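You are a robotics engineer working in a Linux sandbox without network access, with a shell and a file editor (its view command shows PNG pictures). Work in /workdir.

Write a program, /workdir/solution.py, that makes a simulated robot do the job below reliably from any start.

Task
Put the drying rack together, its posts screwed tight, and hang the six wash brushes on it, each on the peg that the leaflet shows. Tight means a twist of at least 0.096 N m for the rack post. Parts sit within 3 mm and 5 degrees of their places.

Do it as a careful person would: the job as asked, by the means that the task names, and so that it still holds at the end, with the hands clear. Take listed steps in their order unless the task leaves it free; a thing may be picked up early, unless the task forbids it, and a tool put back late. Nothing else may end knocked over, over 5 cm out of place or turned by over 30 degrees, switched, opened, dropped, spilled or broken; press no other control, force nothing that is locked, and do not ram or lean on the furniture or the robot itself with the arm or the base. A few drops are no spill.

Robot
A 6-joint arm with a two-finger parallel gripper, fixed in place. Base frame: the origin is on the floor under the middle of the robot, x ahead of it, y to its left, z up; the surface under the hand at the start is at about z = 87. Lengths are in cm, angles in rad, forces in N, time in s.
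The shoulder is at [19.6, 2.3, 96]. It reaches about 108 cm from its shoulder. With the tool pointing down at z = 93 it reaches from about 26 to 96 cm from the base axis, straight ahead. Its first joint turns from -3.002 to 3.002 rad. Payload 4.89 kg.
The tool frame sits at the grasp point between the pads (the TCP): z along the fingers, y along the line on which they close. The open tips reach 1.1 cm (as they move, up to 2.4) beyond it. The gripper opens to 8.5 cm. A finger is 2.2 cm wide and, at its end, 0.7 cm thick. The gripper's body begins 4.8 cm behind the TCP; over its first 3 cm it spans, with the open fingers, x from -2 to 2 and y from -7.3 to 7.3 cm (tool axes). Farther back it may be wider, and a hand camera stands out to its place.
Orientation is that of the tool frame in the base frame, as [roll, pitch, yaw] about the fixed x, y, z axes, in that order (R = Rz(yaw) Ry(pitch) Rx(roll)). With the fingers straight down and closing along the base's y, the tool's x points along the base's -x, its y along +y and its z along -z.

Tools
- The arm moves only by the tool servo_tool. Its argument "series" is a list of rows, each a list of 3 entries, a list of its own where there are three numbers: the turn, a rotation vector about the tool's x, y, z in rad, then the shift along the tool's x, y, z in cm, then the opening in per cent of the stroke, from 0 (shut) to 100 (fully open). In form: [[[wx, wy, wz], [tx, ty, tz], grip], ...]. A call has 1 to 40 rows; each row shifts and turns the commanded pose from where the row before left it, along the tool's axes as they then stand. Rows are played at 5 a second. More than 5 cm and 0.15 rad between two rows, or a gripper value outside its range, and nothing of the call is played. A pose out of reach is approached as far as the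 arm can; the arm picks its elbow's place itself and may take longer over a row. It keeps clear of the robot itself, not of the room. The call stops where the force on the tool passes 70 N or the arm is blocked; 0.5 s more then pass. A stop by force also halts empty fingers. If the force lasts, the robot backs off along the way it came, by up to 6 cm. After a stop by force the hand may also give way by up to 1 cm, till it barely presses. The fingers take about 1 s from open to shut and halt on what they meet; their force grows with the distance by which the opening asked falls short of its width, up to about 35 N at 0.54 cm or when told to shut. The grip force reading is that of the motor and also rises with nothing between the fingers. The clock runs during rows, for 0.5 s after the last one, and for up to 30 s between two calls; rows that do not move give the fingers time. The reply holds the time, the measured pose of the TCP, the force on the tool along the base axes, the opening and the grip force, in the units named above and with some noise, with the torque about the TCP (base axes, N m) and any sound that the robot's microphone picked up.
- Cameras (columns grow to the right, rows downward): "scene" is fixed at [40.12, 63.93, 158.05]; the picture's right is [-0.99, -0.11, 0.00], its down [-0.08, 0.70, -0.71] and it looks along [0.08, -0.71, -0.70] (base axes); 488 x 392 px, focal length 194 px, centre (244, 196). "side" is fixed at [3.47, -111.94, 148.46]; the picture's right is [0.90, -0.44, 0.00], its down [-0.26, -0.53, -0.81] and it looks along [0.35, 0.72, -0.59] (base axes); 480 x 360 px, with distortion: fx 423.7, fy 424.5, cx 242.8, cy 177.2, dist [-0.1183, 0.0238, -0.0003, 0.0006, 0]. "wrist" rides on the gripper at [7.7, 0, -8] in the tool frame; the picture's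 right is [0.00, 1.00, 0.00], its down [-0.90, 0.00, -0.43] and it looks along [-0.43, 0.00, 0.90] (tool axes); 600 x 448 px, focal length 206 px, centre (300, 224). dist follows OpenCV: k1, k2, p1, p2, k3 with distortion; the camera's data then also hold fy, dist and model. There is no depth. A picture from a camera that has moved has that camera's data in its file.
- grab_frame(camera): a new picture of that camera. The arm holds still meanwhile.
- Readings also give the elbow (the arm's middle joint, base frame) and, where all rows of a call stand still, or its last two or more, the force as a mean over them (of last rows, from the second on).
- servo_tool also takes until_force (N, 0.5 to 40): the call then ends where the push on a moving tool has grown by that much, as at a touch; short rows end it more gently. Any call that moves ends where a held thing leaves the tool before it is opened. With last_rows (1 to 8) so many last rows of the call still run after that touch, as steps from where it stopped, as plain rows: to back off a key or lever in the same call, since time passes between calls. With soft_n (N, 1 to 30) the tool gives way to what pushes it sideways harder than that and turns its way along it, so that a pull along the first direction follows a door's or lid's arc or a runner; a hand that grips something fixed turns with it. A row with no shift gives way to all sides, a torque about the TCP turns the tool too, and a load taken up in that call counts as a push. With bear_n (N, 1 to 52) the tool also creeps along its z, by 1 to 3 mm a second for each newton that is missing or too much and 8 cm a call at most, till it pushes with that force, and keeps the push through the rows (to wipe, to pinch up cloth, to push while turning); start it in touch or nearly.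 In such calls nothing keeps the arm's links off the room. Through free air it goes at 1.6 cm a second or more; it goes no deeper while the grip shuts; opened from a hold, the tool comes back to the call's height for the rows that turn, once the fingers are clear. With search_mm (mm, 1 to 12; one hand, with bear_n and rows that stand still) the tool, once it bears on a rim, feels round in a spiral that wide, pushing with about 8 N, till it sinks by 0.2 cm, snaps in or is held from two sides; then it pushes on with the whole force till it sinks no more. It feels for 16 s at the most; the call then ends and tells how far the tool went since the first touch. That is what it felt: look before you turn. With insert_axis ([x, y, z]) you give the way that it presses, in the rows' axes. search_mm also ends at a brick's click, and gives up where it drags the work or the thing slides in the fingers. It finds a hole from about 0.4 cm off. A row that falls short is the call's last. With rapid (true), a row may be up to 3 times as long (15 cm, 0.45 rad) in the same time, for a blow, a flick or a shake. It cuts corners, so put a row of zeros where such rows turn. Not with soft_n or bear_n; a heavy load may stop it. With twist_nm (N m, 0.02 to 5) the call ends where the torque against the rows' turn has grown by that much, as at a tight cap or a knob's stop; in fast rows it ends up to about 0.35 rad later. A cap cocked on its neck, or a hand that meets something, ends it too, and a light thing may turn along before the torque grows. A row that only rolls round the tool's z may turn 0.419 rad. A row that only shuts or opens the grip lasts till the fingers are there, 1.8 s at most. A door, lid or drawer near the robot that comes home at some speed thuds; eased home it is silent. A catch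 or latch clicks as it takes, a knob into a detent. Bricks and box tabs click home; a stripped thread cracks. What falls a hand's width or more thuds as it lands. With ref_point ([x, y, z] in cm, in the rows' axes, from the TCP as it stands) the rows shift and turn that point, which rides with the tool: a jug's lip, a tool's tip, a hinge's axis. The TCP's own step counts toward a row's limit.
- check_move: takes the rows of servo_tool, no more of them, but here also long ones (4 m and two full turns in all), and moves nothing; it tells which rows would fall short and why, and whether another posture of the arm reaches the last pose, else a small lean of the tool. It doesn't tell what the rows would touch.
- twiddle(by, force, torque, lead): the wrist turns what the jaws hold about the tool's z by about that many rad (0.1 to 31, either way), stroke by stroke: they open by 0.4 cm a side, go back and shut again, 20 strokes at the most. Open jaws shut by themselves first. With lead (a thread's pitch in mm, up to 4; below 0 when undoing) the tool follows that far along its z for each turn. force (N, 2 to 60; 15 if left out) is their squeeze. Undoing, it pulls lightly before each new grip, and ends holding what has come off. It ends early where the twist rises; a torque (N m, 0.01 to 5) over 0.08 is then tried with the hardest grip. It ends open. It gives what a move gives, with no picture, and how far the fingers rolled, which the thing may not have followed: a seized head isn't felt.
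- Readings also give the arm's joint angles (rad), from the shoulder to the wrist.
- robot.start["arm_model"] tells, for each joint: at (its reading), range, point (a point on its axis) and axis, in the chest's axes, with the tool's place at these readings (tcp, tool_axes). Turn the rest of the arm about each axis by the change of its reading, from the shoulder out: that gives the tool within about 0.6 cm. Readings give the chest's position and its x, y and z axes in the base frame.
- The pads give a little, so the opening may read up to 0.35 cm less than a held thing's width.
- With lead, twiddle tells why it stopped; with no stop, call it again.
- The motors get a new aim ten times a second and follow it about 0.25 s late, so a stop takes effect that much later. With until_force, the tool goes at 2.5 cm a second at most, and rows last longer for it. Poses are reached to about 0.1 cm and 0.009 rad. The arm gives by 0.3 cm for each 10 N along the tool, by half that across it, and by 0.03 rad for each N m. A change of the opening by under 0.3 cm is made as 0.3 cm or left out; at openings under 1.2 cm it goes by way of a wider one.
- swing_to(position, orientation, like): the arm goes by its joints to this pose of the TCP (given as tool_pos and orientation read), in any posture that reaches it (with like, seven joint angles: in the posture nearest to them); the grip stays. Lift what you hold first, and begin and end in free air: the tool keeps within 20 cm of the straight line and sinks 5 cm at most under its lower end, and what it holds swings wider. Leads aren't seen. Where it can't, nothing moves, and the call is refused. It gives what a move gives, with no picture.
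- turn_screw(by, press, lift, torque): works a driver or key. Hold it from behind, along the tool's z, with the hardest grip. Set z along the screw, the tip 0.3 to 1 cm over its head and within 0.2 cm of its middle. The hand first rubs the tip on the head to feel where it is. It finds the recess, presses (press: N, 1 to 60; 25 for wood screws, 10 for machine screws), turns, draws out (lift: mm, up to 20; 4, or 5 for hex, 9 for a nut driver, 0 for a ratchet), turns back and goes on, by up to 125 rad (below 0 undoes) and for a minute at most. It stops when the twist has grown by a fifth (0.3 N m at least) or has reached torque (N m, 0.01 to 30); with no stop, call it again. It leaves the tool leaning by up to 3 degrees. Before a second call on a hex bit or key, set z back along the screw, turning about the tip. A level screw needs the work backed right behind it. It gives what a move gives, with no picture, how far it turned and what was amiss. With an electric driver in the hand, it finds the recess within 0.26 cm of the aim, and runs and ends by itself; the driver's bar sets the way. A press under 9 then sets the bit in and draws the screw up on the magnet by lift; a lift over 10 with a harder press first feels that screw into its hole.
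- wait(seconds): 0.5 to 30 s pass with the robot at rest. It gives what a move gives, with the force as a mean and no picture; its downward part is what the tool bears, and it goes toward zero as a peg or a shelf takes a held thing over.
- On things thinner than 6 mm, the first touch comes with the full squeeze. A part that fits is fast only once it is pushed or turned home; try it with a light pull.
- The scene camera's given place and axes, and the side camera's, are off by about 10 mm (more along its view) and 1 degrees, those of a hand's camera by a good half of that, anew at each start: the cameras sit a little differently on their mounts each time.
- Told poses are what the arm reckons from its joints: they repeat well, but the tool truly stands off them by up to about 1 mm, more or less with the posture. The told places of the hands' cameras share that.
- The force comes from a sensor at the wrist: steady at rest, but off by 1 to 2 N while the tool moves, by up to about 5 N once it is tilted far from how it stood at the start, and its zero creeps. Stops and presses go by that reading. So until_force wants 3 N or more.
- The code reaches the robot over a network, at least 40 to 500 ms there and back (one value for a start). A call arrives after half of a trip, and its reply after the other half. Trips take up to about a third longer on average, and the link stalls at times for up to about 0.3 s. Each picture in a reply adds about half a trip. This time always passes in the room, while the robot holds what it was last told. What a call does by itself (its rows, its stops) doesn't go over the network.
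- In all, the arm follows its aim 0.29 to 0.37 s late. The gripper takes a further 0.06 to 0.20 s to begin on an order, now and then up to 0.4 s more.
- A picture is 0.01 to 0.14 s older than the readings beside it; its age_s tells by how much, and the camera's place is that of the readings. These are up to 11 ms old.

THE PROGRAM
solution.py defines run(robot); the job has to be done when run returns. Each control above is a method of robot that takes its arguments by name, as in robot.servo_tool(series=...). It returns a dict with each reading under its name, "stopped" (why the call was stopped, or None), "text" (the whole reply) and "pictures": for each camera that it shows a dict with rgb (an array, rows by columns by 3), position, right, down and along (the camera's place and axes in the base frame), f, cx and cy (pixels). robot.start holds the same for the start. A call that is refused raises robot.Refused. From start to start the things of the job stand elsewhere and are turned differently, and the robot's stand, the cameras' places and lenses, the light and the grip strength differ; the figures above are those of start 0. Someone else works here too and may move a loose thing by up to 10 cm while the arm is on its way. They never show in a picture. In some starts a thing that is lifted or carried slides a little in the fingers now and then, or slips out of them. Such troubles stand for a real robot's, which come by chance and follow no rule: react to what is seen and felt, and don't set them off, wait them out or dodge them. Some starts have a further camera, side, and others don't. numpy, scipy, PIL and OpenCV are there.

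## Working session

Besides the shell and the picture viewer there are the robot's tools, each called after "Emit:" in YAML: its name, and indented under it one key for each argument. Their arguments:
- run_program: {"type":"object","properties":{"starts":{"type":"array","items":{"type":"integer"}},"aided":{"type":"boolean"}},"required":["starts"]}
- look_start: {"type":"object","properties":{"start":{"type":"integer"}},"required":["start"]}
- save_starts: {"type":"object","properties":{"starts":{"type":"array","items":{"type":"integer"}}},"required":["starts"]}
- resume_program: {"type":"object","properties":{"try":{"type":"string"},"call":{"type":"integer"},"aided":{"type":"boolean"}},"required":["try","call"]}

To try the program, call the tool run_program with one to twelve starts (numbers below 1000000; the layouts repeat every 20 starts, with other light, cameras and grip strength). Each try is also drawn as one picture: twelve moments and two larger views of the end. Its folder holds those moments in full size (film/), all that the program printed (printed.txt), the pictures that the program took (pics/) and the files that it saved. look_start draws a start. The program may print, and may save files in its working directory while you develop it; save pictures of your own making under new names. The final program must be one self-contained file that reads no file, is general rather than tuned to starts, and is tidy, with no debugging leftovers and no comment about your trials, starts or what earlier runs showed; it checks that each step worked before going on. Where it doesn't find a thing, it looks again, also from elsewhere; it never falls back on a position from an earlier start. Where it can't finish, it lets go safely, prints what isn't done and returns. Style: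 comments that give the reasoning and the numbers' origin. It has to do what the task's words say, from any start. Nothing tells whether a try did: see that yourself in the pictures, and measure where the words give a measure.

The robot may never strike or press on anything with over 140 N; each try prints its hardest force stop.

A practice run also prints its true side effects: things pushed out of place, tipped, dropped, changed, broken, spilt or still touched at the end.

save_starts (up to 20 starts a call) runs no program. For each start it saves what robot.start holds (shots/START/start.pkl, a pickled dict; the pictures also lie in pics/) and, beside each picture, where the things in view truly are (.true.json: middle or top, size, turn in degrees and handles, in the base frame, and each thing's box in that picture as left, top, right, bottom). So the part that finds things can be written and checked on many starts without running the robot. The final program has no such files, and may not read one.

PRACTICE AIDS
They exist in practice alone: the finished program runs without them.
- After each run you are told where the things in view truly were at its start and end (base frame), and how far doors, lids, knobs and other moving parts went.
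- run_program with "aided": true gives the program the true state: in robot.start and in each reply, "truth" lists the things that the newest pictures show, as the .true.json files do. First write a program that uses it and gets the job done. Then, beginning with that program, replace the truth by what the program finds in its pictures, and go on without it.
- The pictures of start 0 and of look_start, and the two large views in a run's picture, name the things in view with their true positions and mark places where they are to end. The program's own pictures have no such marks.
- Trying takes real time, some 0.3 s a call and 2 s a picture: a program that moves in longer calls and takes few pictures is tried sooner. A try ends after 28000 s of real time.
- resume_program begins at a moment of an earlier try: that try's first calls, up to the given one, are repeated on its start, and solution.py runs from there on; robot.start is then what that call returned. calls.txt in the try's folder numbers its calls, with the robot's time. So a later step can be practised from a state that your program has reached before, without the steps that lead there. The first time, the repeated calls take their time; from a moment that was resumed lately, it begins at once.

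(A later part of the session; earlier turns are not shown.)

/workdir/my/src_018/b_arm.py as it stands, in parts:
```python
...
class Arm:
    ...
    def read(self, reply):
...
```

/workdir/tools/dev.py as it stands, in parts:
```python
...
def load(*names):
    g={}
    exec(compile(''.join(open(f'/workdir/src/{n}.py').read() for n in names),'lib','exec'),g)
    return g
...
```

```bash
cd /workdir && grep -v '^\.\.\.' runs/019_start5/printed.txt | cut -c1-210 | sed -n 1,140p
```

```text
== find the desk #0 cpu 0
    #1 servo t3 15  [5.98, -49.45, 117.18] F [0.3, 0.6, -0.8] w 8.52  [('out of reach, approached as far as the arm can', "row 12 (row 12: the arm would meet the robot's body; short by 0.3 cm and 0.105 rad)")]
    #2 view 0
      sight_base  cpu 1.0 [[ 42.4 -63.9  87.2] s0.89 l0.97 n288]
    #3 servo t7 10  [30.68, -43.31, 118.15] F [0.7, -0.1, -0.9] w 8.52  
    #4 view 1
      sight_base  cpu 0.6 [[ 42.6 -64.   86.7] s0.86 l0.98 n472]
    #5 servo t10 10  [40.58, -64.99, 112.03] F [-0.2, 0.9, -0.7] w 8.52  
    #6 view 2
    #7 servo t14 15  [41.27, -62.56, 112.1] F [-0.2, 0.5, -0.6] w 8.52  
    #8 view 3
    #9 servo t21 28  [38.11, -64.33, 112.1] F [-0.3, 0.3, -1.1] w 8.52  
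    #10 view 4
      sight_base  cpu 0.6 [[ 42.7 -64.1  87. ] s0.90 l0.98 n267]
      sight_base  cpu 0.6 [[ 43.3 -65.   87. ] s0.93 l0.98 n252]
      sight_base  cpu 0.7 [[ 43.6 -63.5  87.1] s0.92 l0.96 n418]
    #11 servo t27 17  [44.16, -65.05, 107.96] F [-0.4, 0.5, -0.8] w 8.52  
    #12 view 5
      sight_base  cpu 0.5 [[ 43.5 -64.3  87.1] s0.90 l0.97 n344]
    #13 servo t31 14  [37.53, -66.49, 98.38] F [0.3, 0.3, -0.1] w 8.52  
    #14 view 6
    #15 servo t37 22  [44.64, -63.73, 98.42] F [0.6, -0.3, -0.3] w 8.52  
    #16 view 7
      sight_base  cpu 0.7 [[ 43.4 -64.3  86.8] s0.92 l0.89 n312]
      sight_base  cpu 0.6 [[ 43.5 -64.2  86.8] s0.88 l0.94 n331]
    #17 servo t41 7  [48.14, -66.48, 95.71] F [-1.2, 0.5, -0.8] w 8.52  
    #18 view 8
      sight_base  cpu 0.7 [[ 43.4 -64.3  86.9] s0.91 l0.94 n266]
    #19 servo t45 11  [40.3, -64.62, 100.94] F [0.8, 0.1, -0.5] w 8.52  
    #20 view 9
      sight_base  cpu 0.8 [[ 43.5 -64.3  86.9] s0.89 l0.93 n503]
    #21 servo t48 2  [40.3, -64.62, 100.93] F [0.9, 0.2, -0.5] w 1.4  
    #22 servo t50 4  [41.13, -63.87, 92.8] F [0.1, 0.4, -0.1] w 1.4  
    #23 servo t53 17 {'until_force': 4.0} [41.12, -63.84, 91.42] F [0.0, 0.3, -0.1] w 1.4 stopped in row 14: the force on the tool changed by as much as was ask 
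    #24 servo t55 3  [41.13, -63.83, 95.3] F [0.3, -0.1, -1.3] w 1.4  
   mount [ 0.697  0.004  0.155 -0.012 -0.002 -0.005] desk [ 43.46  -64.267  87.02 ] -99.77319127777487
== survey #24 cpu 9
    #25 servo t57 10  [33.66, -61.07, 118.48] F [0.0, -0.1, -0.4] w 1.4  
    #26 view 10
    #27 servo t60 10  [39.58, -37.79, 118.43] F [-0.4, 0.1, -0.7] w 1.4  
    #28 view 11
    #29 servo t63 10  [39.94, -45.58, 118.46] F [-0.4, 0.3, -0.3] w 1.4  
    #30 view 12
      spot post cpu 0.8 [[ 42.9 -28.8  88.2] s0.71 l0.82 n755] [[ 42.2 -35.1  88.2] s0.63 l0.81 n600] [[ 58.  -34.9  88.2] s0.27 l0.80 n559]
      spot post cpu 0.8 [[ 42.2 -35.1  88.2] s0.63 l0.81 n600] [[ 58.  -34.9  88.2] s0.27 l0.80 n559] [[ 53.2 -39.3  88.2] s0.25 l0.73 n648]
      spot holder cpu 0.9 [[ 42.5 -31.9  87. ] s0.81 l0.88 n294] [[ 28.8 -36.   87. ] s0.44 l0.70 n588] [[ 29.1 -28.8  87. ] s0.38 l0.78 n424]
      spot dish cpu 1.6 [[ 31.1 -71.4  87. ] s0.73 l0.94 n661] [[ 31.4 -56.3  87. ] s0.63 l0.93 n654] [[ 53.9 -45.8  87. ] s0.47 l0.88 n896]
      spot dish cpu 1.5 [[ 31.4 -56.3  87. ] s0.63 l0.93 n654] [[ 53.9 -45.8  87. ] s0.47 l0.88 n896] [[ 30.9 -41.7  87. ] s0.41 l0.34 n693]
      spot rail cpu 2.8 [[ 20.7 -61.2  87. ] s0.71 l0.88 n1588] [[ 20.1 -57.3  87. ] s0.49 l0.85 n1617] [[ 21.4 -64.8  87. ] s0.49 l0.86 n1560]
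      spot red brush cpu 1.4 [[ 34.4 -35.9  88.6] s0.72 l0.89 n699] [[ 25.7 -37.2  88.6] s0.34 l0.87 n681] [[ 15.3 -13.7  88.6] s0.28 l0.09 n123]
      spot yellow brush cpu 1.4 [[ 32.5 -23.7  88.6] s0.76 l0.97 n322] [[ 24.4 -24.8  88.6] s0.31 l0.88 n377] [[ 60.1 -80.8  88.6] s0.50 l0.13 n210]
      spot green brush cpu 1.3 [[ 35.6 -44.   88.6] s0.72 l0.96 n504] [[ 27.8 -45.3  88.6] s0.31 l0.90 n525] [[ 33.5 -27.7  88.6] s0.56 l0.00 n453]
      spot blue brush cpu 2.0 [[ 33.1 -27.8  88.6] s0.72 l0.94 n427] [[ 25.7 -28.8  88.6] s0.36 l0.87 n461] [[ 35.3 -39.8  88.6] s0.58 l0.08 n594]
      spot white brush cpu 2.2 [[ 35.  -40.   88.6] s0.74 l0.96 n563] [[ 27.7 -41.1  88.6] s0.40 l0.88 n548] [[ 23.4 -41.5  88.6] s0.39 l0.77 n532]
      spot black brush cpu 1.8 [[ 33.8 -31.8  88.6] s0.72 l0.93 n471] [[ 25.8 -33.   88.6] s0.44 l0.93 n462] [[ 49.6 -54.   88.6] s0.00 l0.00 n0]
== turn the base #30 cpu 28
    #31 servo t87 2  [39.95, -45.56, 118.47] F [-0.5, 0.5, -0.3] w 2.52  
    #32 servo t90 12  [44.72, -64.43, 94.93] F [-0.2, 0.7, 0.0] w 2.52  
    #33 view 13
      fit base v[13] s0.80 l0.94 n399 step [-0.024 -0.004  0.    -0.    -0.     0.   ] mid [ 43.46  -64.292  88.62 ]
    #34 servo t92 3  [44.71, -64.41, 93.89] F [0.2, -0.1, -0.2] w 2.52  
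    #35 servo t94 8 {'until_force': 6.0} [44.69, -64.43, 90.88] F [-0.1, 0.4, -0.1] w 2.52  
    #36 servo t96 2  [44.68, -64.48, 90.89] F [-0.3, -1.4, 0.5] w 0.48  
    #37 servo t98 7  [44.64, -64.43, 94.55] F [0.1, 0.2, -10.3] w 0.48  
    #38 servo t107 40  [41.79, -63.99, 100.64] F [0.4, 0.3, -10.1] w 0.48  
    #39 servo t110 11  [41.91, -63.9, 96.46] F [2.2, 8.0, 27.2] w 0.48  
    #40 servo t111 4  [41.59, -64.07, 96.47] F [0.8, 1.5, -5.9] w 0.48  
turn the base: the arm did not get through: it fell 1.9 cm short
    #41 servo t116 3  [41.77, -64.07, 96.29] F [1.1, 2.7, 26.6] w 0.53  
    #42 servo t117 2  [41.6, -64.06, 96.31] F [0.6, 1.6, 23.5] w 0.53  
turn the base: the arm did not get through: it fell 1.7 cm short
    #43 servo t122 3  [41.77, -64.06, 94.86] F [-0.6, 0.5, 28.3] w 0.48  
    #44 servo t123 17 {'until_force': 12.0} [41.75, -64.02, 94.24] F [0.4, -1.0, -6.2] w 0.48 stopped in row 5: the force on the tool changed by as much as was aske 
    #45 servo t125 2  [41.76, -64.01, 94.23] F [0.1, 0.8, -0.7] w 2.48  
    #46 servo t127 6  [41.74, -63.94, 98.2] F [0.0, -0.1, -0.5] w 2.48  
    #47 servo t132 20  [44.26, -67.67, 100.31] F [-0.2, 0.0, -0.7] w 2.48  
    #48 view 14
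      fit base v[14] s0.06 l0.24 n271 step [ 0.025 -0.026 -0.    -0.    -0.     0.001] mid [ 42.936 -64.208  88.62 ]
      fit base v[14] s0.07 l0.25 n263 step [ 0.113 -0.056 -0.     0.     0.     0.004] mid [ 42.892 -64.29   88.62 ]
      fit base v[14] s0.16 l0.15 n336 step [ 0.579  0.668  0.     0.    -0.    -0.079] mid [ 43.532 -64.866  88.62 ]
turn the base: the base is not where it was put
    #49 servo t135 8  [41.26, -64.3, 112.53] F [0.1, 0.3, -0.1] w 2.48  
    #50 view 15
    #51 servo t139 15  [42.83, -62.53, 112.54] F [-0.2, -0.3, -0.7] w 2.48  
    #52 view 16
      fit base v[15, 16] s0.11 l0.29 n642 step [-0.069 -0.153 -0.002  0.     0.001  0.032] mid [ 42.825 -64.097  88.617]
      fit base v[15, 16] s0.12 l0.20 n642 step [-0.051  0.721 -0.056  0.002  0.003 -0.08 ] mid [ 43.681 -64.256  88.564]
      spot base cpu 1.8 [[ 34.1 -62.5  88.1] s0.43 l0.96 n659] [[ 34.  -62.5  86.9] s0.42 l0.91 n615] [[ 35.3 -62.8  88.4] s0.34 l0.71 n638]
    #53 servo t144 14  [33.77, -62.96, 103.88] F [0.1, 0.5, -0.7] w 2.48  
    #54 view 17
    #55 servo t148 15  [33.61, -62.12, 103.91] F [-0.3, 0.0, -0.8] w 2.48  
    #56 view 18
      fit base v[15, 16, 17, 18] s0.39 l0.90 n1498 step [ 0.013 -0.023 -0.159 -0.007 -0.006  0.001] mid [ 34.145 -62.533  89.588]
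      fit base v[17, 18] s0.34 l0.83 n815 step [-0.021  0.002 -0.016 -0.     0.002  0.002] mid [ 34.152 -62.515  89.571]
    #57 servo t152 15  [33.64, -62.93, 102.63] F [0.1, 0.4, 0.0] w 2.48  
    #58 view 19
    #59 servo t156 15  [33.54, -62.05, 102.6] F [0.0, 0.0, -0.5] w 2.48  
    #60 view 20
      fit base v[15, 16, 19, 20] s0.44 l0.89 n1197 step [ 0.029 -0.003 -0.031  0.004  0.004 -0.   ] mid [ 33.964 -62.514  88.44 ]
      fit base v[19, 20] s0.40 l0.84 n617 step [ 0.059  0.    -0.002  0.     0.     0.   ] mid [ 33.95  -62.572  88.438]
    #61 servo t161 17  [33.63, -61.03, 118.37] F [-0.3, 0.3, -0.7] w 2.48  
    #62 view 21
    #63 servo t164 10  [39.65, -37.79, 118.39] F [-0.7, 0.2, -0.3] w 2.48  
    #64 view 22
    #65 servo t167 10  [39.95, -45.61, 118.46] F [-0.1, 0.4, 0.0] w 2.48  
    #66 view 23
      fit base v[21, 22, 23] s0.44 l0.95 n1034 step [ 0.082 -0.04   0.092  0.002 -0.004 -0.001] mid [ 33.922 -62.546  88.563]
      fit base v[21, 22, 23] s0.45 l0.95 n1027 step [ 0.078 -0.049  0.137  0.001 -0.008 -0.002] mid [ 33.917 -62.532  88.608]
      spot base cpu 3.2 [[ 33.8 -62.9  87.1] s0.45 l0.95 n1046] [[ 34.4 -62.6  88.3] s0.43 l0.84 n1035] [[ 33.8 -62.8  87.1] s0.40 l0.95 n956]
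    #67 servo t173 10  [33.44, -63.39, 102.83] F [0.5, 0.2, 0.3] w 2.48  
    #68 view 24
    #69 servo t178 15  [33.33, -62.52, 102.88] F [0.2, -0.5, -0.5] w 2.48  
    #70 view 25
      fit base v[21, 22, 23, 24, 25] s0.41 l0.91 n1821 step [-0.002 -0.013  0.016 -0.036  0.01   0.001] mid [ 33.852 -62.917  88.715]
      fit base v[24, 25] s0.41 l0.83 n811 step [-0.208 -0.01  -0.012 -0.004 -0.009 -0.003] mid [ 33.9   -62.7    88.707]
    #71 servo t182 15  [33.48, -63.05, 102.68] F [-0.1, 0.2, -0.4] w 2.48  
    #72 view 26
    #73 servo t186 15  [33.46, -62.21, 102.67] F [0.5, -0.3, -1.5] w 2.48  
    #74 view 27
      fit base v[21, 22, 23, 26, 27] s0.42 l0.90 n1835 step [-0.022 -0.049  0.077 -0.044  0.005  0.001] mid [ 33.947 -62.537  88.639]
      fit base v[26, 27] s0.41 l0.83 n811 step [ 0.025 -0.003  0.008 -0.006  0.001 -0.   ] mid [ 33.947 -62.565  88.646]
    #75 servo t191 20  [32.46, -63.48, 112.5] F [0.1, 0.3, -0.2] w 2.48  
    #76 view 28
    #77 servo t195 15  [32.94, -61.13, 112.52] F [-0.2, -0.1, -0.9] w 2.48  
    #78 view 29
      fit base v[28, 29] s0.47 l0.95 n628 step [-0.162 -0.033  0.042  0.003  0.003  0.001] mid [ 33.923 -62.385  88.604]
      fit base v[28, 29] s0.46 l0.95 n628 step [-0.165 -0.029  0.04   0.006  0.005  0.001] mid [ 33.922 -62.383  88.602]
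      spot base cpu 2.0 [[ 33.9 -62.4  87. ] s0.46 l0.95 n628] [[ 33.9 -62.4  87. ] s0.42 l0.91 n608] [[ 34.4 -62.5  88.5] s0.40 l0.81 n646]
    #79 servo t200 10  [33.56, -62.88, 102.76] F [0.7, 0.1, 0.1] w 2.48  
    #80 view 30
    #81 servo t204 15  [33.41, -61.99, 102.72] F [0.1, 0.1, -1.3] w 2.48  
    #82 view 31
      fit base v[28, 29, 30, 31] s0.41 l0.89 n1457 step [-0.031  0.01  -0.06  -0.007 -0.002 -0.001] mid [ 33.952 -62.357  88.544]
      fit base v[30, 31] s0.39 l0.83 n830 step [ 0.183 -0.004 -0.017 -0.003  0.004  0.   ] mid [ 33.908 -62.541  88.528]
    #83 servo t208 15  [33.52, -62.87, 102.72] F [0.1, 0.0, -0.4] w 2.48  
    #84 view 32
    #85 servo t212 15  [33.51, -62.05, 102.73] F [-0.3, 0.4, 0.0] w 2.48  
    #86 view 33
      fit base v[28, 29, 32, 33] s0.42 l0.89 n1449 step [ 0.206 -0.002 -0.019 -0.044  0.002 -0.   ] mid [ 33.935 -62.613  88.603]
      fit base v[32, 33] s0.42 l0.82 n807 step [ 0.    -0.005 -0.004 -0.003 -0.002 -0.001] mid [ 33.935 -62.61   88.599]
```

```bash
cd /workdir && grep -v '^\.\.\.' runs/019_start25/printed.txt | cut -c1-210 | head -30; cat runs/019_start25/calls.txt | head; cat tools/log.py; ls shots
```

```text
== find the desk #0 cpu 0
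find the desk: the rack's base is nowhere to be seen
    #1 servo t2 6  [-18.61, -75.37, 110.39] F [0.2, 0.4, -0.3] w 8.53  [('out of reach, approached as far as the arm can', "row 2 (row 2: the arm would meet the robot's body; short by 0.8 cm and 0.017 rad)")]
find the desk: the arm did not get through: it fell 3.7 cm short
    #2 servo t3 6  [-18.61, -75.37, 110.39] F [0.1, 0.2, -0.6] w 8.53  [('out of reach, approached as far as the arm can', "row 1 (row 1: the arm would meet the robot's body; short by 1.0 cm and 0.017 rad)")]
find the desk: the arm did not get through: it fell 5.0 cm short
    #3 servo t4 6  [-18.61, -75.37, 110.39] F [0.3, 0.2, -0.7] w 8.53  [('out of reach, approached as far as the arm can', "row 1 (row 1: the arm would meet the robot's body; short by 1.0 cm and 0.017 rad)")]
find the desk: the arm did not get through: it fell 5.0 cm short
    #4 servo t5 6  [-18.61, -75.37, 110.39] F [-0.1, 0.3, -0.6] w 8.53  [('out of reach, approached as far as the arm can', "row 1 (row 1: the arm would meet the robot's body; short by 1.0 cm and 0.017 rad)")]
find the desk: the arm did not get through: it fell 5.0 cm short
    #5 servo t6 6  [-18.61, -75.37, 110.39] F [0.1, 0.4, -0.6] w 8.53  [('out of reach, approached as far as the arm can', "row 1 (row 1: the arm would meet the robot's body; short by 1.0 cm and 0.017 rad)")]
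find the desk: the arm did not get through: it fell 5.0 cm short
    #6 servo t7 6  [-18.61, -75.37, 110.39] F [0.2, 0.2, -0.4] w 8.53  [('out of reach, approached as far as the arm can', "row 1 (row 1: the arm would meet the robot's body; short by 1.0 cm and 0.017 rad)")]
find the desk: the arm did not get through: it fell 5.0 cm short
    #7 servo t8 6  [-18.61, -75.37, 110.39] F [0.1, 0.0, -0.7] w 8.53  [('out of reach, approached as far as the arm can', "row 1 (row 1: the arm would meet the robot's body; short by 1.0 cm and 0.017 rad)")]
find the desk: the arm did not get through: it fell 5.0 cm short
    #8 servo t9 6  [-18.61, -75.37, 110.39] F [0.1, 0.2, -0.5] w 8.53  [('out of reach, approached as far as the arm can', "row 1 (row 1: the arm would meet the robot's body; short by 1.0 cm and 0.017 rad)")]
find the desk: the arm did not get through: it fell 5.0 cm short
    #9 servo t10 6  [-18.61, -75.37, 110.39] F [0.3, 0.2, -0.5] w 8.53  [('out of reach, approached as far as the arm can', "row 1 (row 1: the arm would meet the robot's body; short by 1.0 cm and 0.017 rad)")]
find the desk: the arm did not get through: it fell 5.0 cm short
#0 find the desk: the rack's base is nowhere to be seen
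cpu 1
Traceback (most recent call last):
  File "solution.py", line 1884, in run
    try: plain(Spy(robot))
         ~~~~~^^^^^^^^^^^^
1 1.8 s servo_tool
2 2.9 s servo_tool
3 3.9 s servo_tool
4 4.9 s servo_tool
5 5.9 s servo_tool
6 6.9 s servo_tool
7 7.9 s servo_tool
8 8.9 s servo_tool
9 9.9 s servo_tool
from dev import *
L=load('a_geom','b_arm','c_vision','c_search','d_parts','e_room','f_bench','g_job'); globals().update(L)
class Fake:
    def __init__(s,start): s.start=start
def open_log(run,start=None):
    import re
    run=glob.glob('/workdir/runs/%s*'%run)[0]
    G=pickle.load(open(run+'/log.pkl','rb'))
    n=int(re.search(r'start(\d+)',run).group(1))%20
    job=Job(Fake(pickle.load(open('/workdir/shots/%d/start.pkl'%n,'rb'))))
    job.lens=Lens(G[0]['told']); job.G=G
    if int(run.split('/')[-1][:3])<=18:
        D=shift(z=-.05)
        for g in G:
            g['desk']=D@g['desk']; st=[]
            for k,(T,lost,seat) in enumerate(g['state']):
                if T is not None and seat is None and k!=g['held']: T=D@T
                if seat is not None: seat=shift(z=-.05 if k>=6 else .05)@seat
                st.append((T,lost,seat))
            g['state']=st
    return job
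def view_of(job,n):
    g=job.G[n]
    v=View(dict(rgb=cv2.imdecode(g['jpg'],1),f=g['f'],cx=g['centre'][0]+.5,cy=g['centre'][1]+.5),g['hand'],g['width'],job.lens); v.n=n; v.truth=g['truth']
    return v
def restore(job,n):
    g=job.G[n]
    job.lens.mount=g['mount']; job.lens.doubt_px=g['doubt_px']; job.desk=g['desk']; job.fixtures=list(g['fixtures'])
    for t,(T,lost,seat) in zip(job.things,g['state']): t.T,t.lost,t.seat=T,lost,seat
    job.held=job.things[g['held']] if g['held'] is not None else None; job.hold=g['hold']
    if g['grip']:
        job.grip=Grip((0,0,0),1,1); vars(job.grip).update(g['grip'])
    job.arm.T=g['hand'].copy(); job.arm.aim=g['hand'].copy(); job.arm.width=g['width']
    return view_of(job,n)
def show(job,v,things,**k):
    return draw(L,v.behind([]),[],**k) if not things else _show(job,v,things,**k)
def _show(job,view,things,k=3,pad=20,label=None,gamma=1,crop=True):
    im=cv2.resize(np.clip(255*(view.rgb[:,:,::-1]/255)**gamma,0,255).astype(np.uint8),None,fx=k,fy=k,interpolation=cv2.INTER_CUBIC); allp=[]
    for th in things:
        th,T=th if isinstance(th,tuple) else (th,th.T)
        v=view.behind(job.blocks(th,*[o for o in job.things if o.lost]))
        t=Trace(th.part.edges,T,v,3)
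        if not t.count: continue
        o,s=t.nearest(0.7); allp.append(t.uv)
        for p,oo,ss in zip(t.uv,o,s):
            cv2.circle(im,tuple(np.rint(((p+0.5)*k-0.5)*8).astype(int)),7,(0,255,0) if abs(oo)<0.6 and ss>0.3 else (255,0,255),-1,cv2.LINE_AA,3)
    if crop and allp:
        p=np.vstack(allp); a=np.maximum(p.min(0)-pad,0).astype(int)*k; b=(p.max(0)+pad).astype(int)*k
        im=im[a[1]:b[1],a[0]:b[0]].copy()
    cv2.putText(im,label or 'v%d'%view.n,(5,18),0,.55,(0,255,255),2)
    return im
0
1
10
11
12
13
14
15
16
17
18
19
2
3
4
5
6
7
8
9
```

```bash
cd /workdir && ls runs/019_start25 runs/019_start25/* | head -50; ls runs | grep -E 'start(25|5)$'; head -5 runs/014_start25/printed.txt | cut -c1-250; python3 -c "
import pickle
for n in range(20):
    s=pickle.load(open('shots/%d/start.pkl'%n,'rb'))
    print(n, s['tool_pos'], s['orientation'], s['joint angles'], s['arm_model']['point'][0], s['chest position'], list(s['pictures']))
"
```

```text
runs/019_start25/calls.txt
runs/019_start25/film.png
runs/019_start25/log.pkl
runs/019_start25/printed.txt
runs/019_start25/solution.py

runs/019_start25:
calls.txt
film
film.png
log.pkl
pics
printed.txt
solution.py

runs/019_start25/film:
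00_0s.png
01_0s.png
02_0s.png
03_6s.png
04_6s.png
05_6s.png
06_6s.png
07_6s.png
08_6s.png
09_10s.png
10_10s.png
11_10s.png

runs/019_start25/pics:
000_scene.json
000_scene.png
000_side.json
000_side.png
000_wrist.json
000_wrist.png
011_start5
014_start25
017_start5
019_start25
019_start5
Traceback (most recent call last):
0 [25.68, -35.31, 121.04] [-3.142, 0.0, 3.142] [-1.4, -0.243, 0.0, 1.609, 1.367, 1.571, -1.4] [6.0, 0.0, 0.0] [-0.0, 0.02, 95.99] ['scene', 'wrist', 'side']
1 [47.5, -22.84, 111.77] [-3.14, 0.0, -3.141] [-0.789, -0.087, 0.0, 1.717, 1.632, 1.573, -0.789] [6.0, 0.0, 0.0] [0.01, -0.0, 95.99] ['scene', 'wrist', 'side']
2 [31.9, -30.48, 117.58] [-3.141, 0.0, -3.141] [-1.208, -0.267, 0.0, 1.716, 1.449, 1.571, -1.208] [6.0, 0.0, 0.0] [0.01, -0.0, 96.03] ['scene', 'wrist', 'side']
3 [30.12, -37.91, 119.66] [-3.141, 0.0, 3.14] [-1.307, -0.14, 0.0, 1.562, 1.424, 1.571, -1.306] [6.0, 0.0, 0.0] [0.0, -0.01, 96.01] ['scene', 'wrist', 'side']
4 [40.91, -38.32, 119.38] [-3.141, 0.0, 3.141] [-1.094, 0.028, 0.0, 1.412, 1.442, 1.571, -1.093] [6.0, 0.0, 0.0] [0.0, 0.0, 95.99] ['scene', 'wrist', 'side']
5 [5.99, -47.27, 113.98] [3.142, 0.0, 3.141] [-1.859, -0.091, 0.0, 1.667, 1.574, 1.571, -1.859] [6.0, 0.0, 0.0] [-0.01, 0.01, 96.0] ['scene', 'wrist', 'side']
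6 [50.51, -24.34, 118.36] [-3.141, 0.002, -3.14] [-0.768, -0.003, 0.0, 1.47, 1.468, 1.571, -0.77] [6.0, 0.0, 0.0] [0.02, 0.01, 96.01] ['scene', 'wrist', 'side']
7 [45.3, -20.15, 113.26] [-3.14, 0.0, 3.14] [-0.78, -0.168, 0.0, 1.751, 1.583, 1.573, -0.778] [6.0, 0.0, 0.0] [0.01, -0.02, 96.0] ['scene', 'wrist', 'side']
8 [59.1, -15.45, 112.28] [-3.141, 0.0, -3.142] [-0.529, 0.106, 0.0, 1.511, 1.616, 1.571, -0.527] [6.0, 0.0, 0.0] [-0.01, 0.0, 96.0] ['scene', 'wrist', 'side']
9 [43.03, -25.69, 113.55] [-3.142, 0.0, -3.141] [-0.908, -0.147, 0.0, 1.724, 1.578, 1.571, -0.908] [6.0, 0.0, 0.0] [-0.0, 0.0, 96.0] ['scene', 'wrist', 'side']
10 [46.14, -18.0, 111.5] [3.142, 0.0, -3.141] [-0.731, -0.171, 0.0, 1.799, 1.628, 1.571, -0.731] [6.0, 0.0, 0.0] [0.02, 0.0, 96.0] ['scene', 'wrist', 'side']
11 [53.86, -15.66, 112.11] [-3.142, 0.002, 3.14] [-0.585, -0.016, 0.0, 1.642, 1.628, 1.571, -0.585] [6.0, 0.0, 0.0] [-0.0, -0.0, 96.0] ['scene', 'wrist', 'side']
12 [33.39, -45.02, 118.88] [3.142, 0.002, -3.14] [-1.281, 0.047, 0.0, 1.405, 1.454, 1.569, -1.283] [6.0, 0.0, 0.0] [-0.01, -0.0, 96.0] ['scene', 'wrist', 'side']
13 [-0.78, -51.62, 114.81] [-3.14, -0.002, 3.14] [-1.962, 0.024, 0.0, 1.532, 1.559, 1.571, -1.96] [6.0, 0.0, 0.0] [-0.0, -0.0, 96.0] ['scene', 'wrist', 'side']
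14 [-5.0, -55.8, 121.63] [3.141, 0.0, 3.14] [-2.004, 0.162, 0.0, 1.204, 1.368, 1.571, -2.002] [6.0, 0.0, 0.0] [-0.0, 0.01, 95.99] ['scene', 'wrist', 'side']
15 [-9.12, -77.05, 113.69] [3.14, 0.0, -3.14] [-1.936, 0.784, 0.0, 0.482, 1.264, 1.571, -1.937] [6.0, 0.0, 0.0] [0.01, -0.01, 96.0] ['scene', 'wrist', 'side']
16 [29.29, -47.8, 114.18] [3.14, 0.0, 3.142] [-1.372, 0.054, 0.0, 1.518, 1.571, 1.571, -1.374] [6.0, 0.0, 0.0] [-0.01, -0.0, 95.99] ['scene', 'wrist', 'side']
17 [49.47, -26.33, 118.77] [-3.141, 0.0, -3.14] [-0.812, 0.002, 0.0, 1.454, 1.457, 1.571, -0.812] [6.0, 0.0, 0.0] [-0.01, -0.02, 96.01] ['scene', 'wrist', 'side']
18 [22.92, -48.44, 121.0] [-3.141, 0.0, 3.14] [-1.499, 0.021, 0.0, 1.377, 1.398, 1.571, -1.499] [6.0, 0.0, 0.0] [0.01, 0.01, 95.99] ['scene', 'wrist', 'side']
19 [29.09, -40.85, 114.3] [-3.141, 0.0, -3.142] [-1.346, -0.099, 0.0, 1.665, 1.566, 1.571, -1.346] [6.0, 0.0, 0.0] [0.02, 0.0, 96.0] ['scene', 'wrist', 'side']
```

Emit:
save_starts:
  starts: [25,45,65,85,105,125]

```text
shots/25: start.pkl, pics/000_scene.true.json, pics/000_wrist.true.json, pics/000_side.true.json
shots/45: start.pkl, pics/000_scene.true.json, pics/000_wrist.true.json, pics/000_side.true.json
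shots/65: start.pkl, pics/000_scene.true.json, pics/000_wrist.true.json, pics/000_side.true.json
shots/85: start.pkl, pics/000_scene.true.json, pics/000_wrist.true.json, pics/000_side.true.json
shots/105: start.pkl, pics/000_scene.true.json, pics/000_wrist.true.json, pics/000_side.true.json
shots/125: start.pkl, pics/000_scene.true.json, pics/000_wrist.true.json, pics/000_side.true.json
```

```bash
cd /workdir && python3 -c "
import pickle, json, numpy as np
for n in (5,25,45,65,85,105,125):
    s=pickle.load(open('shots/%d/start.pkl'%n,'rb'))
    t=json.load(open('shots/%d/pics/000_scene.true.json'%n))
    print(n, s['tool_pos'], s['orientation'], s['joint angles'], s['arm_model']['point'][0], s['chest position'], list(s['pictures']), s['pictures']['wrist']['f'], s['pictures']['wrist']['rgb'].shape)
    th=t if isinstance(t,list) else t.get('things',t)
    print('   ', [(x['name'],x.get('middle'),x.get('turn')) for x in th if 'base' in x['name']])
print(s['arm_model'])
print(s['text'][:3000] if 'text' in s else s.keys())
"; cat runs/019_start25/calls.txt | wc -l; python3 -c "
import json;print(open('/workdir/runs/019_start25/pics/000_wrist.json').read())"
```

```text
5 [5.99, -47.27, 113.98] [3.142, 0.0, 3.141] [-1.859, -0.091, 0.0, 1.667, 1.574, 1.571, -1.859] [6.0, 0.0, 0.0] [-0.01, 0.01, 96.0] ['scene', 'wrist', 'side'] 206.4 (448, 600, 3)
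    [('drying rack base', None, None)]
25 [-18.61, -75.32, 109.13] [-3.14, 0.0, 3.14] [-2.056, 0.764, 0.0, 0.635, 1.401, 1.571, -2.056] [6.0, 0.0, 0.0] [0.01, -0.0, 96.0] ['scene', 'wrist', 'side'] 206.4 (448, 600, 3)
    [('drying rack base', None, None)]
45 [32.7, -29.41, 111.24] [3.142, -0.002, 3.14] [-1.176, -0.281, 0.0, 1.887, 1.606, 1.573, -1.175] [6.0, 0.0, 0.0] [0.03, -0.03, 95.99] ['scene', 'wrist', 'side'] 206.4 (448, 600, 3)
    [('drying rack base', None, None)]
65 [-2.45, -55.99, 119.43] [-3.141, 0.0, -3.142] [-1.96, 0.147, 0.0, 1.281, 1.428, 1.571, -1.96] [6.0, 0.0, 0.0] [0.01, -0.0, 96.01] ['scene', 'wrist', 'side'] 206.4 (448, 600, 3)
    [('drying rack base', None, None)]
85 [22.03, -38.02, 120.03] [-3.14, 0.0, 3.14] [-1.503, -0.229, 0.0, 1.625, 1.398, 1.571, -1.501] [6.0, 0.0, 0.0] [0.02, 0.01, 96.01] ['scene', 'wrist', 'side'] 206.4 (448, 600, 3)
    [('drying rack base', None, None)]
105 [26.0, -40.52, 117.18] [-3.14, 0.0, -3.139] [-1.414, -0.141, 0.0, 1.628, 1.489, 1.571, -1.414] [6.0, 0.0, 0.0] [0.0, -0.01, 96.0] ['scene', 'wrist', 'side'] 206.4 (448, 600, 3)
    [('drying rack base', None, None)]
125 [38.22, -38.37, 114.69] [-3.14, 0.0, 3.142] [-1.143, -0.023, 0.0, 1.583, 1.562, 1.571, -1.143] [6.0, 0.0, 0.0] [-0.02, 0.0, 95.99] ['scene', 'wrist', 'side'] 206.4 (448, 600, 3)
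    [('drying rack base', None, None)]
{'at': [-1.14249, -0.02182, 0.0, 1.58266, 1.56155, 1.57132, -1.14319], 'range': [[-2.96706, 2.96706], [-1.65806, 1.95477], [0.0, 0.0], [0.03491, 2.86234], [-1.15192, 4.76475], [-2.96706, 2.96706], [-3.05433, 3.05433]], 'point': [[6.0, 0.0, 0.0], [18.55, 5.73, 0.0], [18.55, 5.73, 0.0], [6.25, 1.14, 42.49], [22.53, -34.52, 42.88], [34.08, -29.25, 42.88], [38.23, -38.36, 32.89]], 'axis': [[0.0, 0.0, 1.0], [0.9097, 0.4153, 0.0], [0.0, 0.0, 0.0], [0.9097, 0.4153, 0.0], [-0.9097, -0.4153, 0.0], [-0.4153, 0.9097, -0.0008], [-0.0001, -0.0009, -1.0]], 'slides': [False, False, False, False, False, False, False], 'tcp': [38.23, -38.37, 18.69], 'tool_axes': [[-1.0, -0.0006, 0.0001], [-0.0006, 1.0, -0.0009], [-0.0001, -0.0009, -1.0]]}
time: 0.0
tool_pos: [38.22, -38.37, 114.69]
orientation: [-3.14, 0.0, 3.142]
contact_force: [0.0, 0.0, 0.0]
ft_torque: [0.0, 0.0, 0.0]
grip_width: 8.51
finger_force: 0.1
joint angles: [-1.143, -0.023, 0.0, 1.583, 1.562, 1.571, -1.143]
elbow: [6.31, 1.08, 138.5]
chest position: [-0.02, 0.0, 95.99]
chest axes: [[1.0, 0.0, 0.0], [0.0, 1.0, 0.0], [0.0, 0.0, 1.0]]
9
{"position": [-26.2, -75.24, 117.09], "right": [0.0015, 1.0, -0.0023], "down": [0.9026, -0.0004, 0.4304], "along": [0.4304, -0.0028, -0.9026], "f": 206.4, "cx": 300.0, "cy": 224.0, "age_s": 0.104}
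```

View /workdir/runs/019_start25/film.png

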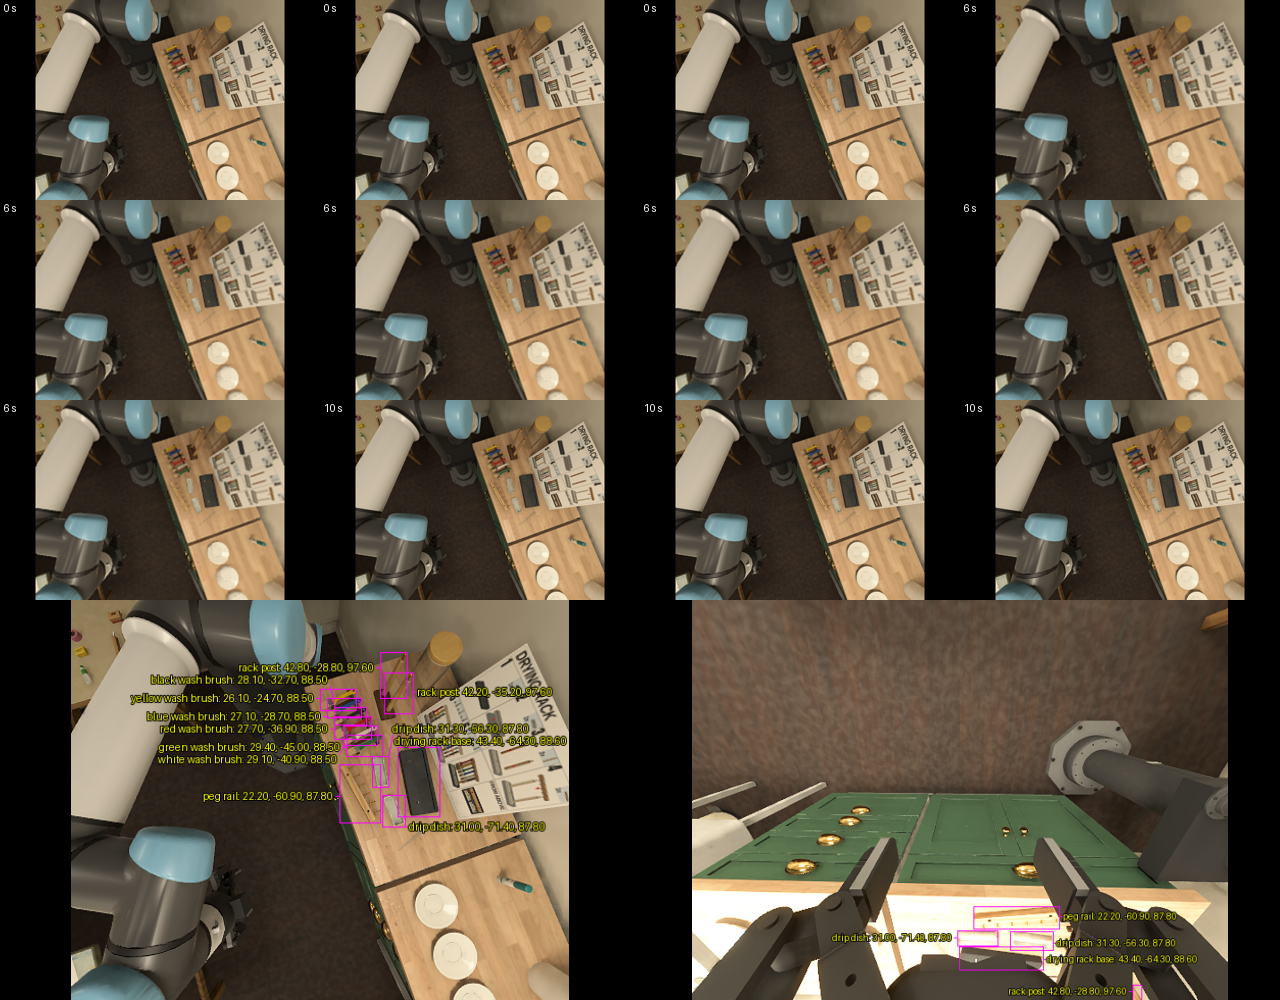

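View /workdir/runs/019_start5/film.png

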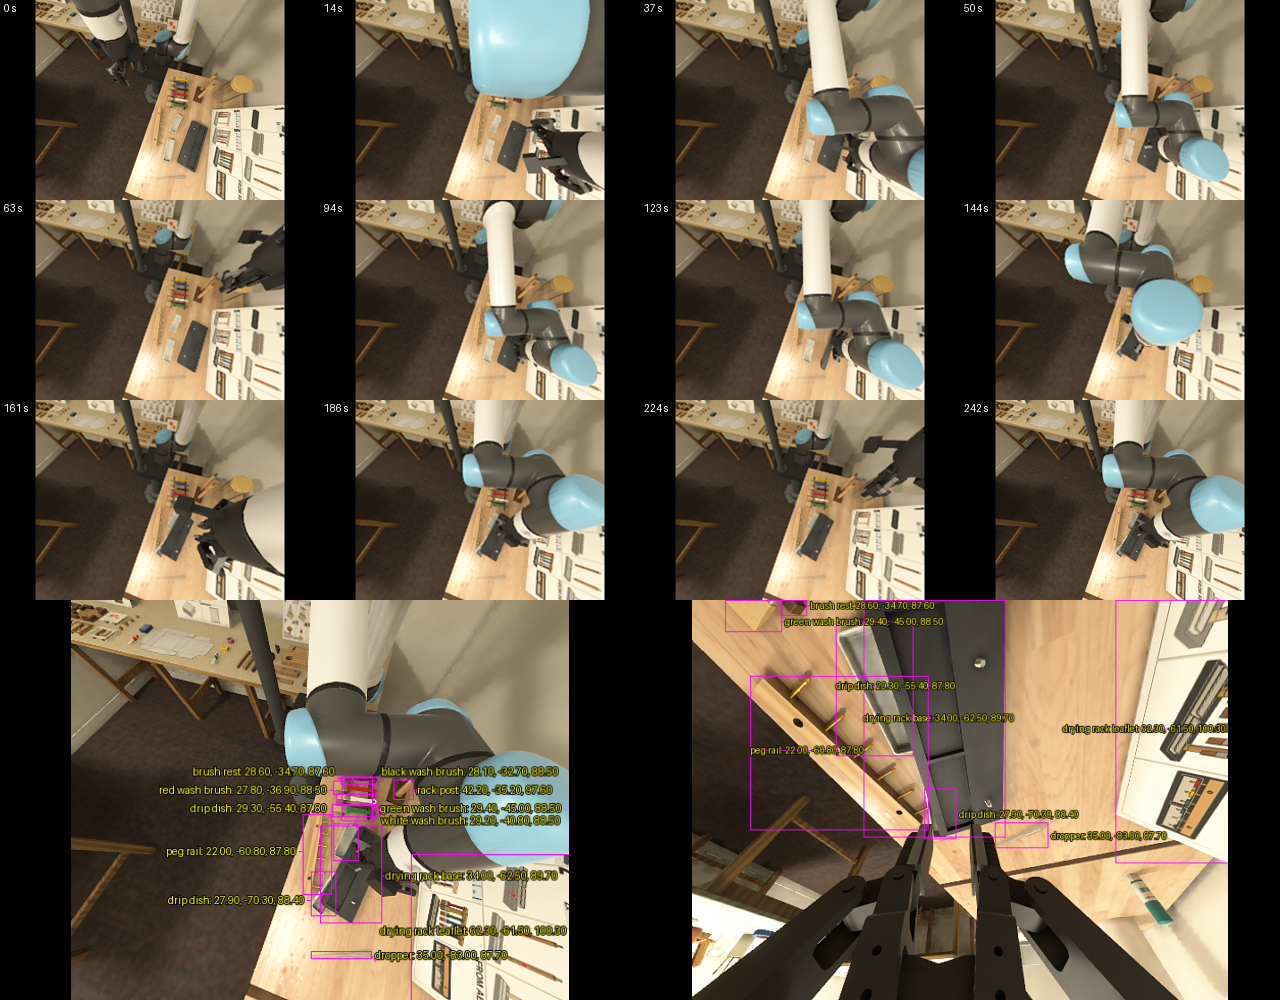

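```bash
cd /workdir && for r in runs/0*; do if grep -q "== turn the base" $r/printed.txt 2>/dev/null; then n=$(awk '/== turn the base/{f=1;next} /^== /{f=0} f' $r/printed.txt | wc -l); if [ $n -gt 3 ]; then echo $r $n; awk '/== turn the base/{f=1;next} /^== /{f=0} f' $r/printed.txt | grep -E 'servo|fit' | sed -n 6,16p | cut -c1-150; fi; fi; done; ls runs/019_start5/film
```

```text
runs/017_start16 16
    #39 servo t114 2  [59.88, -69.57, 90.63] F [-0.3, 0.2, 2.2] w 0.48  
    #40 servo t116 7  [59.99, -69.62, 94.24] F [-0.1, 0.0, -12.4] w 0.48  
    #41 servo t125 40  [54.78, -68.13, 100.3] F [-0.4, 0.3, -11.0] w 0.48  
    #42 servo t129 12  [54.81, -68.15, 94.25] F [-0.2, 0.4, -10.2] w 0.48  
    #43 servo t133 16 {'until_force': 12.0} [54.77, -68.11, 90.64] F [-0.7, 0.9, -9.6] w 0.48 stopped in row 16: the force on the tool changed by as m
    #44 servo t135 2  [54.77, -68.11, 90.64] F [0.0, 0.2, -1.2] w 2.48  
    #45 servo t138 6  [54.76, -68.12, 94.59] F [0.2, -0.3, -1.6] w 2.48  
    #46 servo t143 20  [57.22, -69.74, 100.34] F [-0.9, 0.0, -1.6] w 2.48  
      fit base v[17] s0.80 l0.86 n389 step [-0.011 -0.011  0.     0.    -0.     0.001] mid [ 55.899 -68.087  88.375]
runs/017_start5 16
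    #32 servo t86 2  [44.66, -64.48, 90.72] F [0.2, -1.6, 1.1] w 0.48  
    #33 servo t88 7  [44.74, -64.42, 94.36] F [-0.3, 0.4, -10.2] w 0.48  
    #34 servo t98 40  [41.76, -64.0, 100.41] F [-0.7, -0.3, -10.3] w 0.48  
    #35 servo t100 10  [41.8, -63.94, 94.35] F [-0.1, 0.6, -10.3] w 0.48  
    #36 servo t104 16 {'until_force': 12.0} [41.83, -63.92, 90.73] F [0.0, 1.2, -7.9] w 0.48 stopped in row 16: the force on the tool changed by as mu
    #37 servo t106 2  [41.84, -63.92, 90.73] F [0.2, 0.4, -0.4] w 2.48  
    #38 servo t107 5  [41.84, -63.94, 94.7] F [0.0, 0.2, -0.4] w 2.48  
    #39 servo t112 20  [44.4, -67.59, 100.39] F [0.1, -0.1, -0.5] w 2.48  
      fit base v[14] s0.89 l0.86 n279 step [ 0.021  0.039  0.     0.     0.    -0.001] mid [ 43.055 -64.138  88.54 ]
runs/018_start16 17
    #36 servo t112 2  [59.92, -69.59, 90.74] F [0.0, -0.1, -1.1] w 0.48  
    #37 servo t115 7  [59.95, -69.59, 94.39] F [-0.5, 0.0, -11.4] w 0.48  
    #38 servo t124 40  [54.88, -68.12, 100.44] F [0.7, 0.2, -10.6] w 0.48  
    #39 servo t128 13  [54.77, -68.04, 94.36] F [-0.2, 0.1, -10.7] w 0.48  
    #40 servo t132 16 {'until_force': 12.0} [54.68, -68.09, 90.81] F [-0.9, 0.0, -8.5] w 0.48 stopped in row 16: the force on the tool changed by as m
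    #41 servo t134 2  [54.68, -68.09, 90.81] F [-0.6, -0.3, -1.4] w 2.48  
    #42 servo t136 6  [54.66, -68.1, 94.83] F [-0.8, 0.4, -1.0] w 2.48  
    #43 servo t141 20  [57.25, -69.81, 100.34] F [-0.9, -0.3, -1.9] w 2.48  
      fit base v[14] s0.80 l0.85 n382 step [-0.073 -0.127  0.     0.    -0.    -0.001] mid [ 55.77  -67.988  88.57 ]
      fit base v[14] s0.82 l0.85 n382 step [-0.076 -0.127  0.     0.    -0.    -0.001] mid [ 55.77  -67.985  88.57 ]
runs/018_start19 17
    #36 servo t110 2  [51.26, -58.56, 90.91] F [-0.6, 2.6, 1.5] w 0.49  
    #37 servo t112 7  [51.24, -58.63, 94.59] F [-0.1, -0.6, -9.5] w 0.49  
    #38 servo t121 40  [48.3, -58.64, 100.71] F [0.4, -0.3, -9.4] w 0.49  
    #39 servo t124 10  [48.31, -58.64, 94.61] F [0.2, -0.5, -8.5] w 0.49  
    #40 servo t129 16 {'until_force': 12.0} [48.3, -58.65, 90.93] F [-0.3, 0.2, -7.5] w 0.49 stopped in row 16: the force on the tool changed by as mu
    #41 servo t131 2  [48.3, -58.65, 90.93] F [-0.5, 0.5, 1.4] w 2.48  
    #42 servo t133 5  [48.29, -58.59, 94.96] F [-0.3, 0.4, 0.1] w 2.48  
    #43 servo t138 20  [52.37, -62.09, 99.41] F [-0.5, 0.0, 0.4] w 2.48  
      fit base v[14] s0.90 l0.90 n250 step [ 0.017 -0.091  0.    -0.    -0.     0.001] mid [ 49.456 -58.66   88.699]
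      fit base v[14] s0.90 l0.90 n250 step [ 0.017 -0.091  0.    -0.    -0.     0.001] mid [ 49.456 -58.66   88.699]
runs/019_start5 106
    #36 servo t96 2  [44.68, -64.48, 90.89] F [-0.3, -1.4, 0.5] w 0.48  
    #37 servo t98 7  [44.64, -64.43, 94.55] F [0.1, 0.2, -10.3] w 0.48  
    #38 servo t107 40  [41.79, -63.99, 100.64] F [0.4, 0.3, -10.1] w 0.48  
    #39 servo t110 11  [41.91, -63.9, 96.46] F [2.2, 8.0, 27.2] w 0.48  
    #40 servo t111 4  [41.59, -64.07, 96.47] F [0.8, 1.5, -5.9] w 0.48  
    #41 servo t116 3  [41.77, -64.07, 96.29] F [1.1, 2.7, 26.6] w 0.53  
    #42 servo t117 2  [41.6, -64.06, 96.31] F [0.6, 1.6, 23.5] w 0.53  
    #43 servo t122 3  [41.77, -64.06, 94.86] F [-0.6, 0.5, 28.3] w 0.48  
    #44 servo t123 17 {'until_force': 12.0} [41.75, -64.02, 94.24] F [0.4, -1.0, -6.2] w 0.48 stopped in row 5: the force on the tool changed by as mu
    #45 servo t125 2  [41.76, -64.01, 94.23] F [0.1, 0.8, -0.7] w 2.48  
    #46 servo t127 6  [41.74, -63.94, 98.2] F [0.0, -0.1, -0.5] w 2.48  
00_0s.png
01_14s.png
02_37s.png
03_50s.png
04_63s.png
05_94s.png
06_123s.png
07_144s.png
08_161s.png
09_186s.png
10_224s.png
11_242s.png
```

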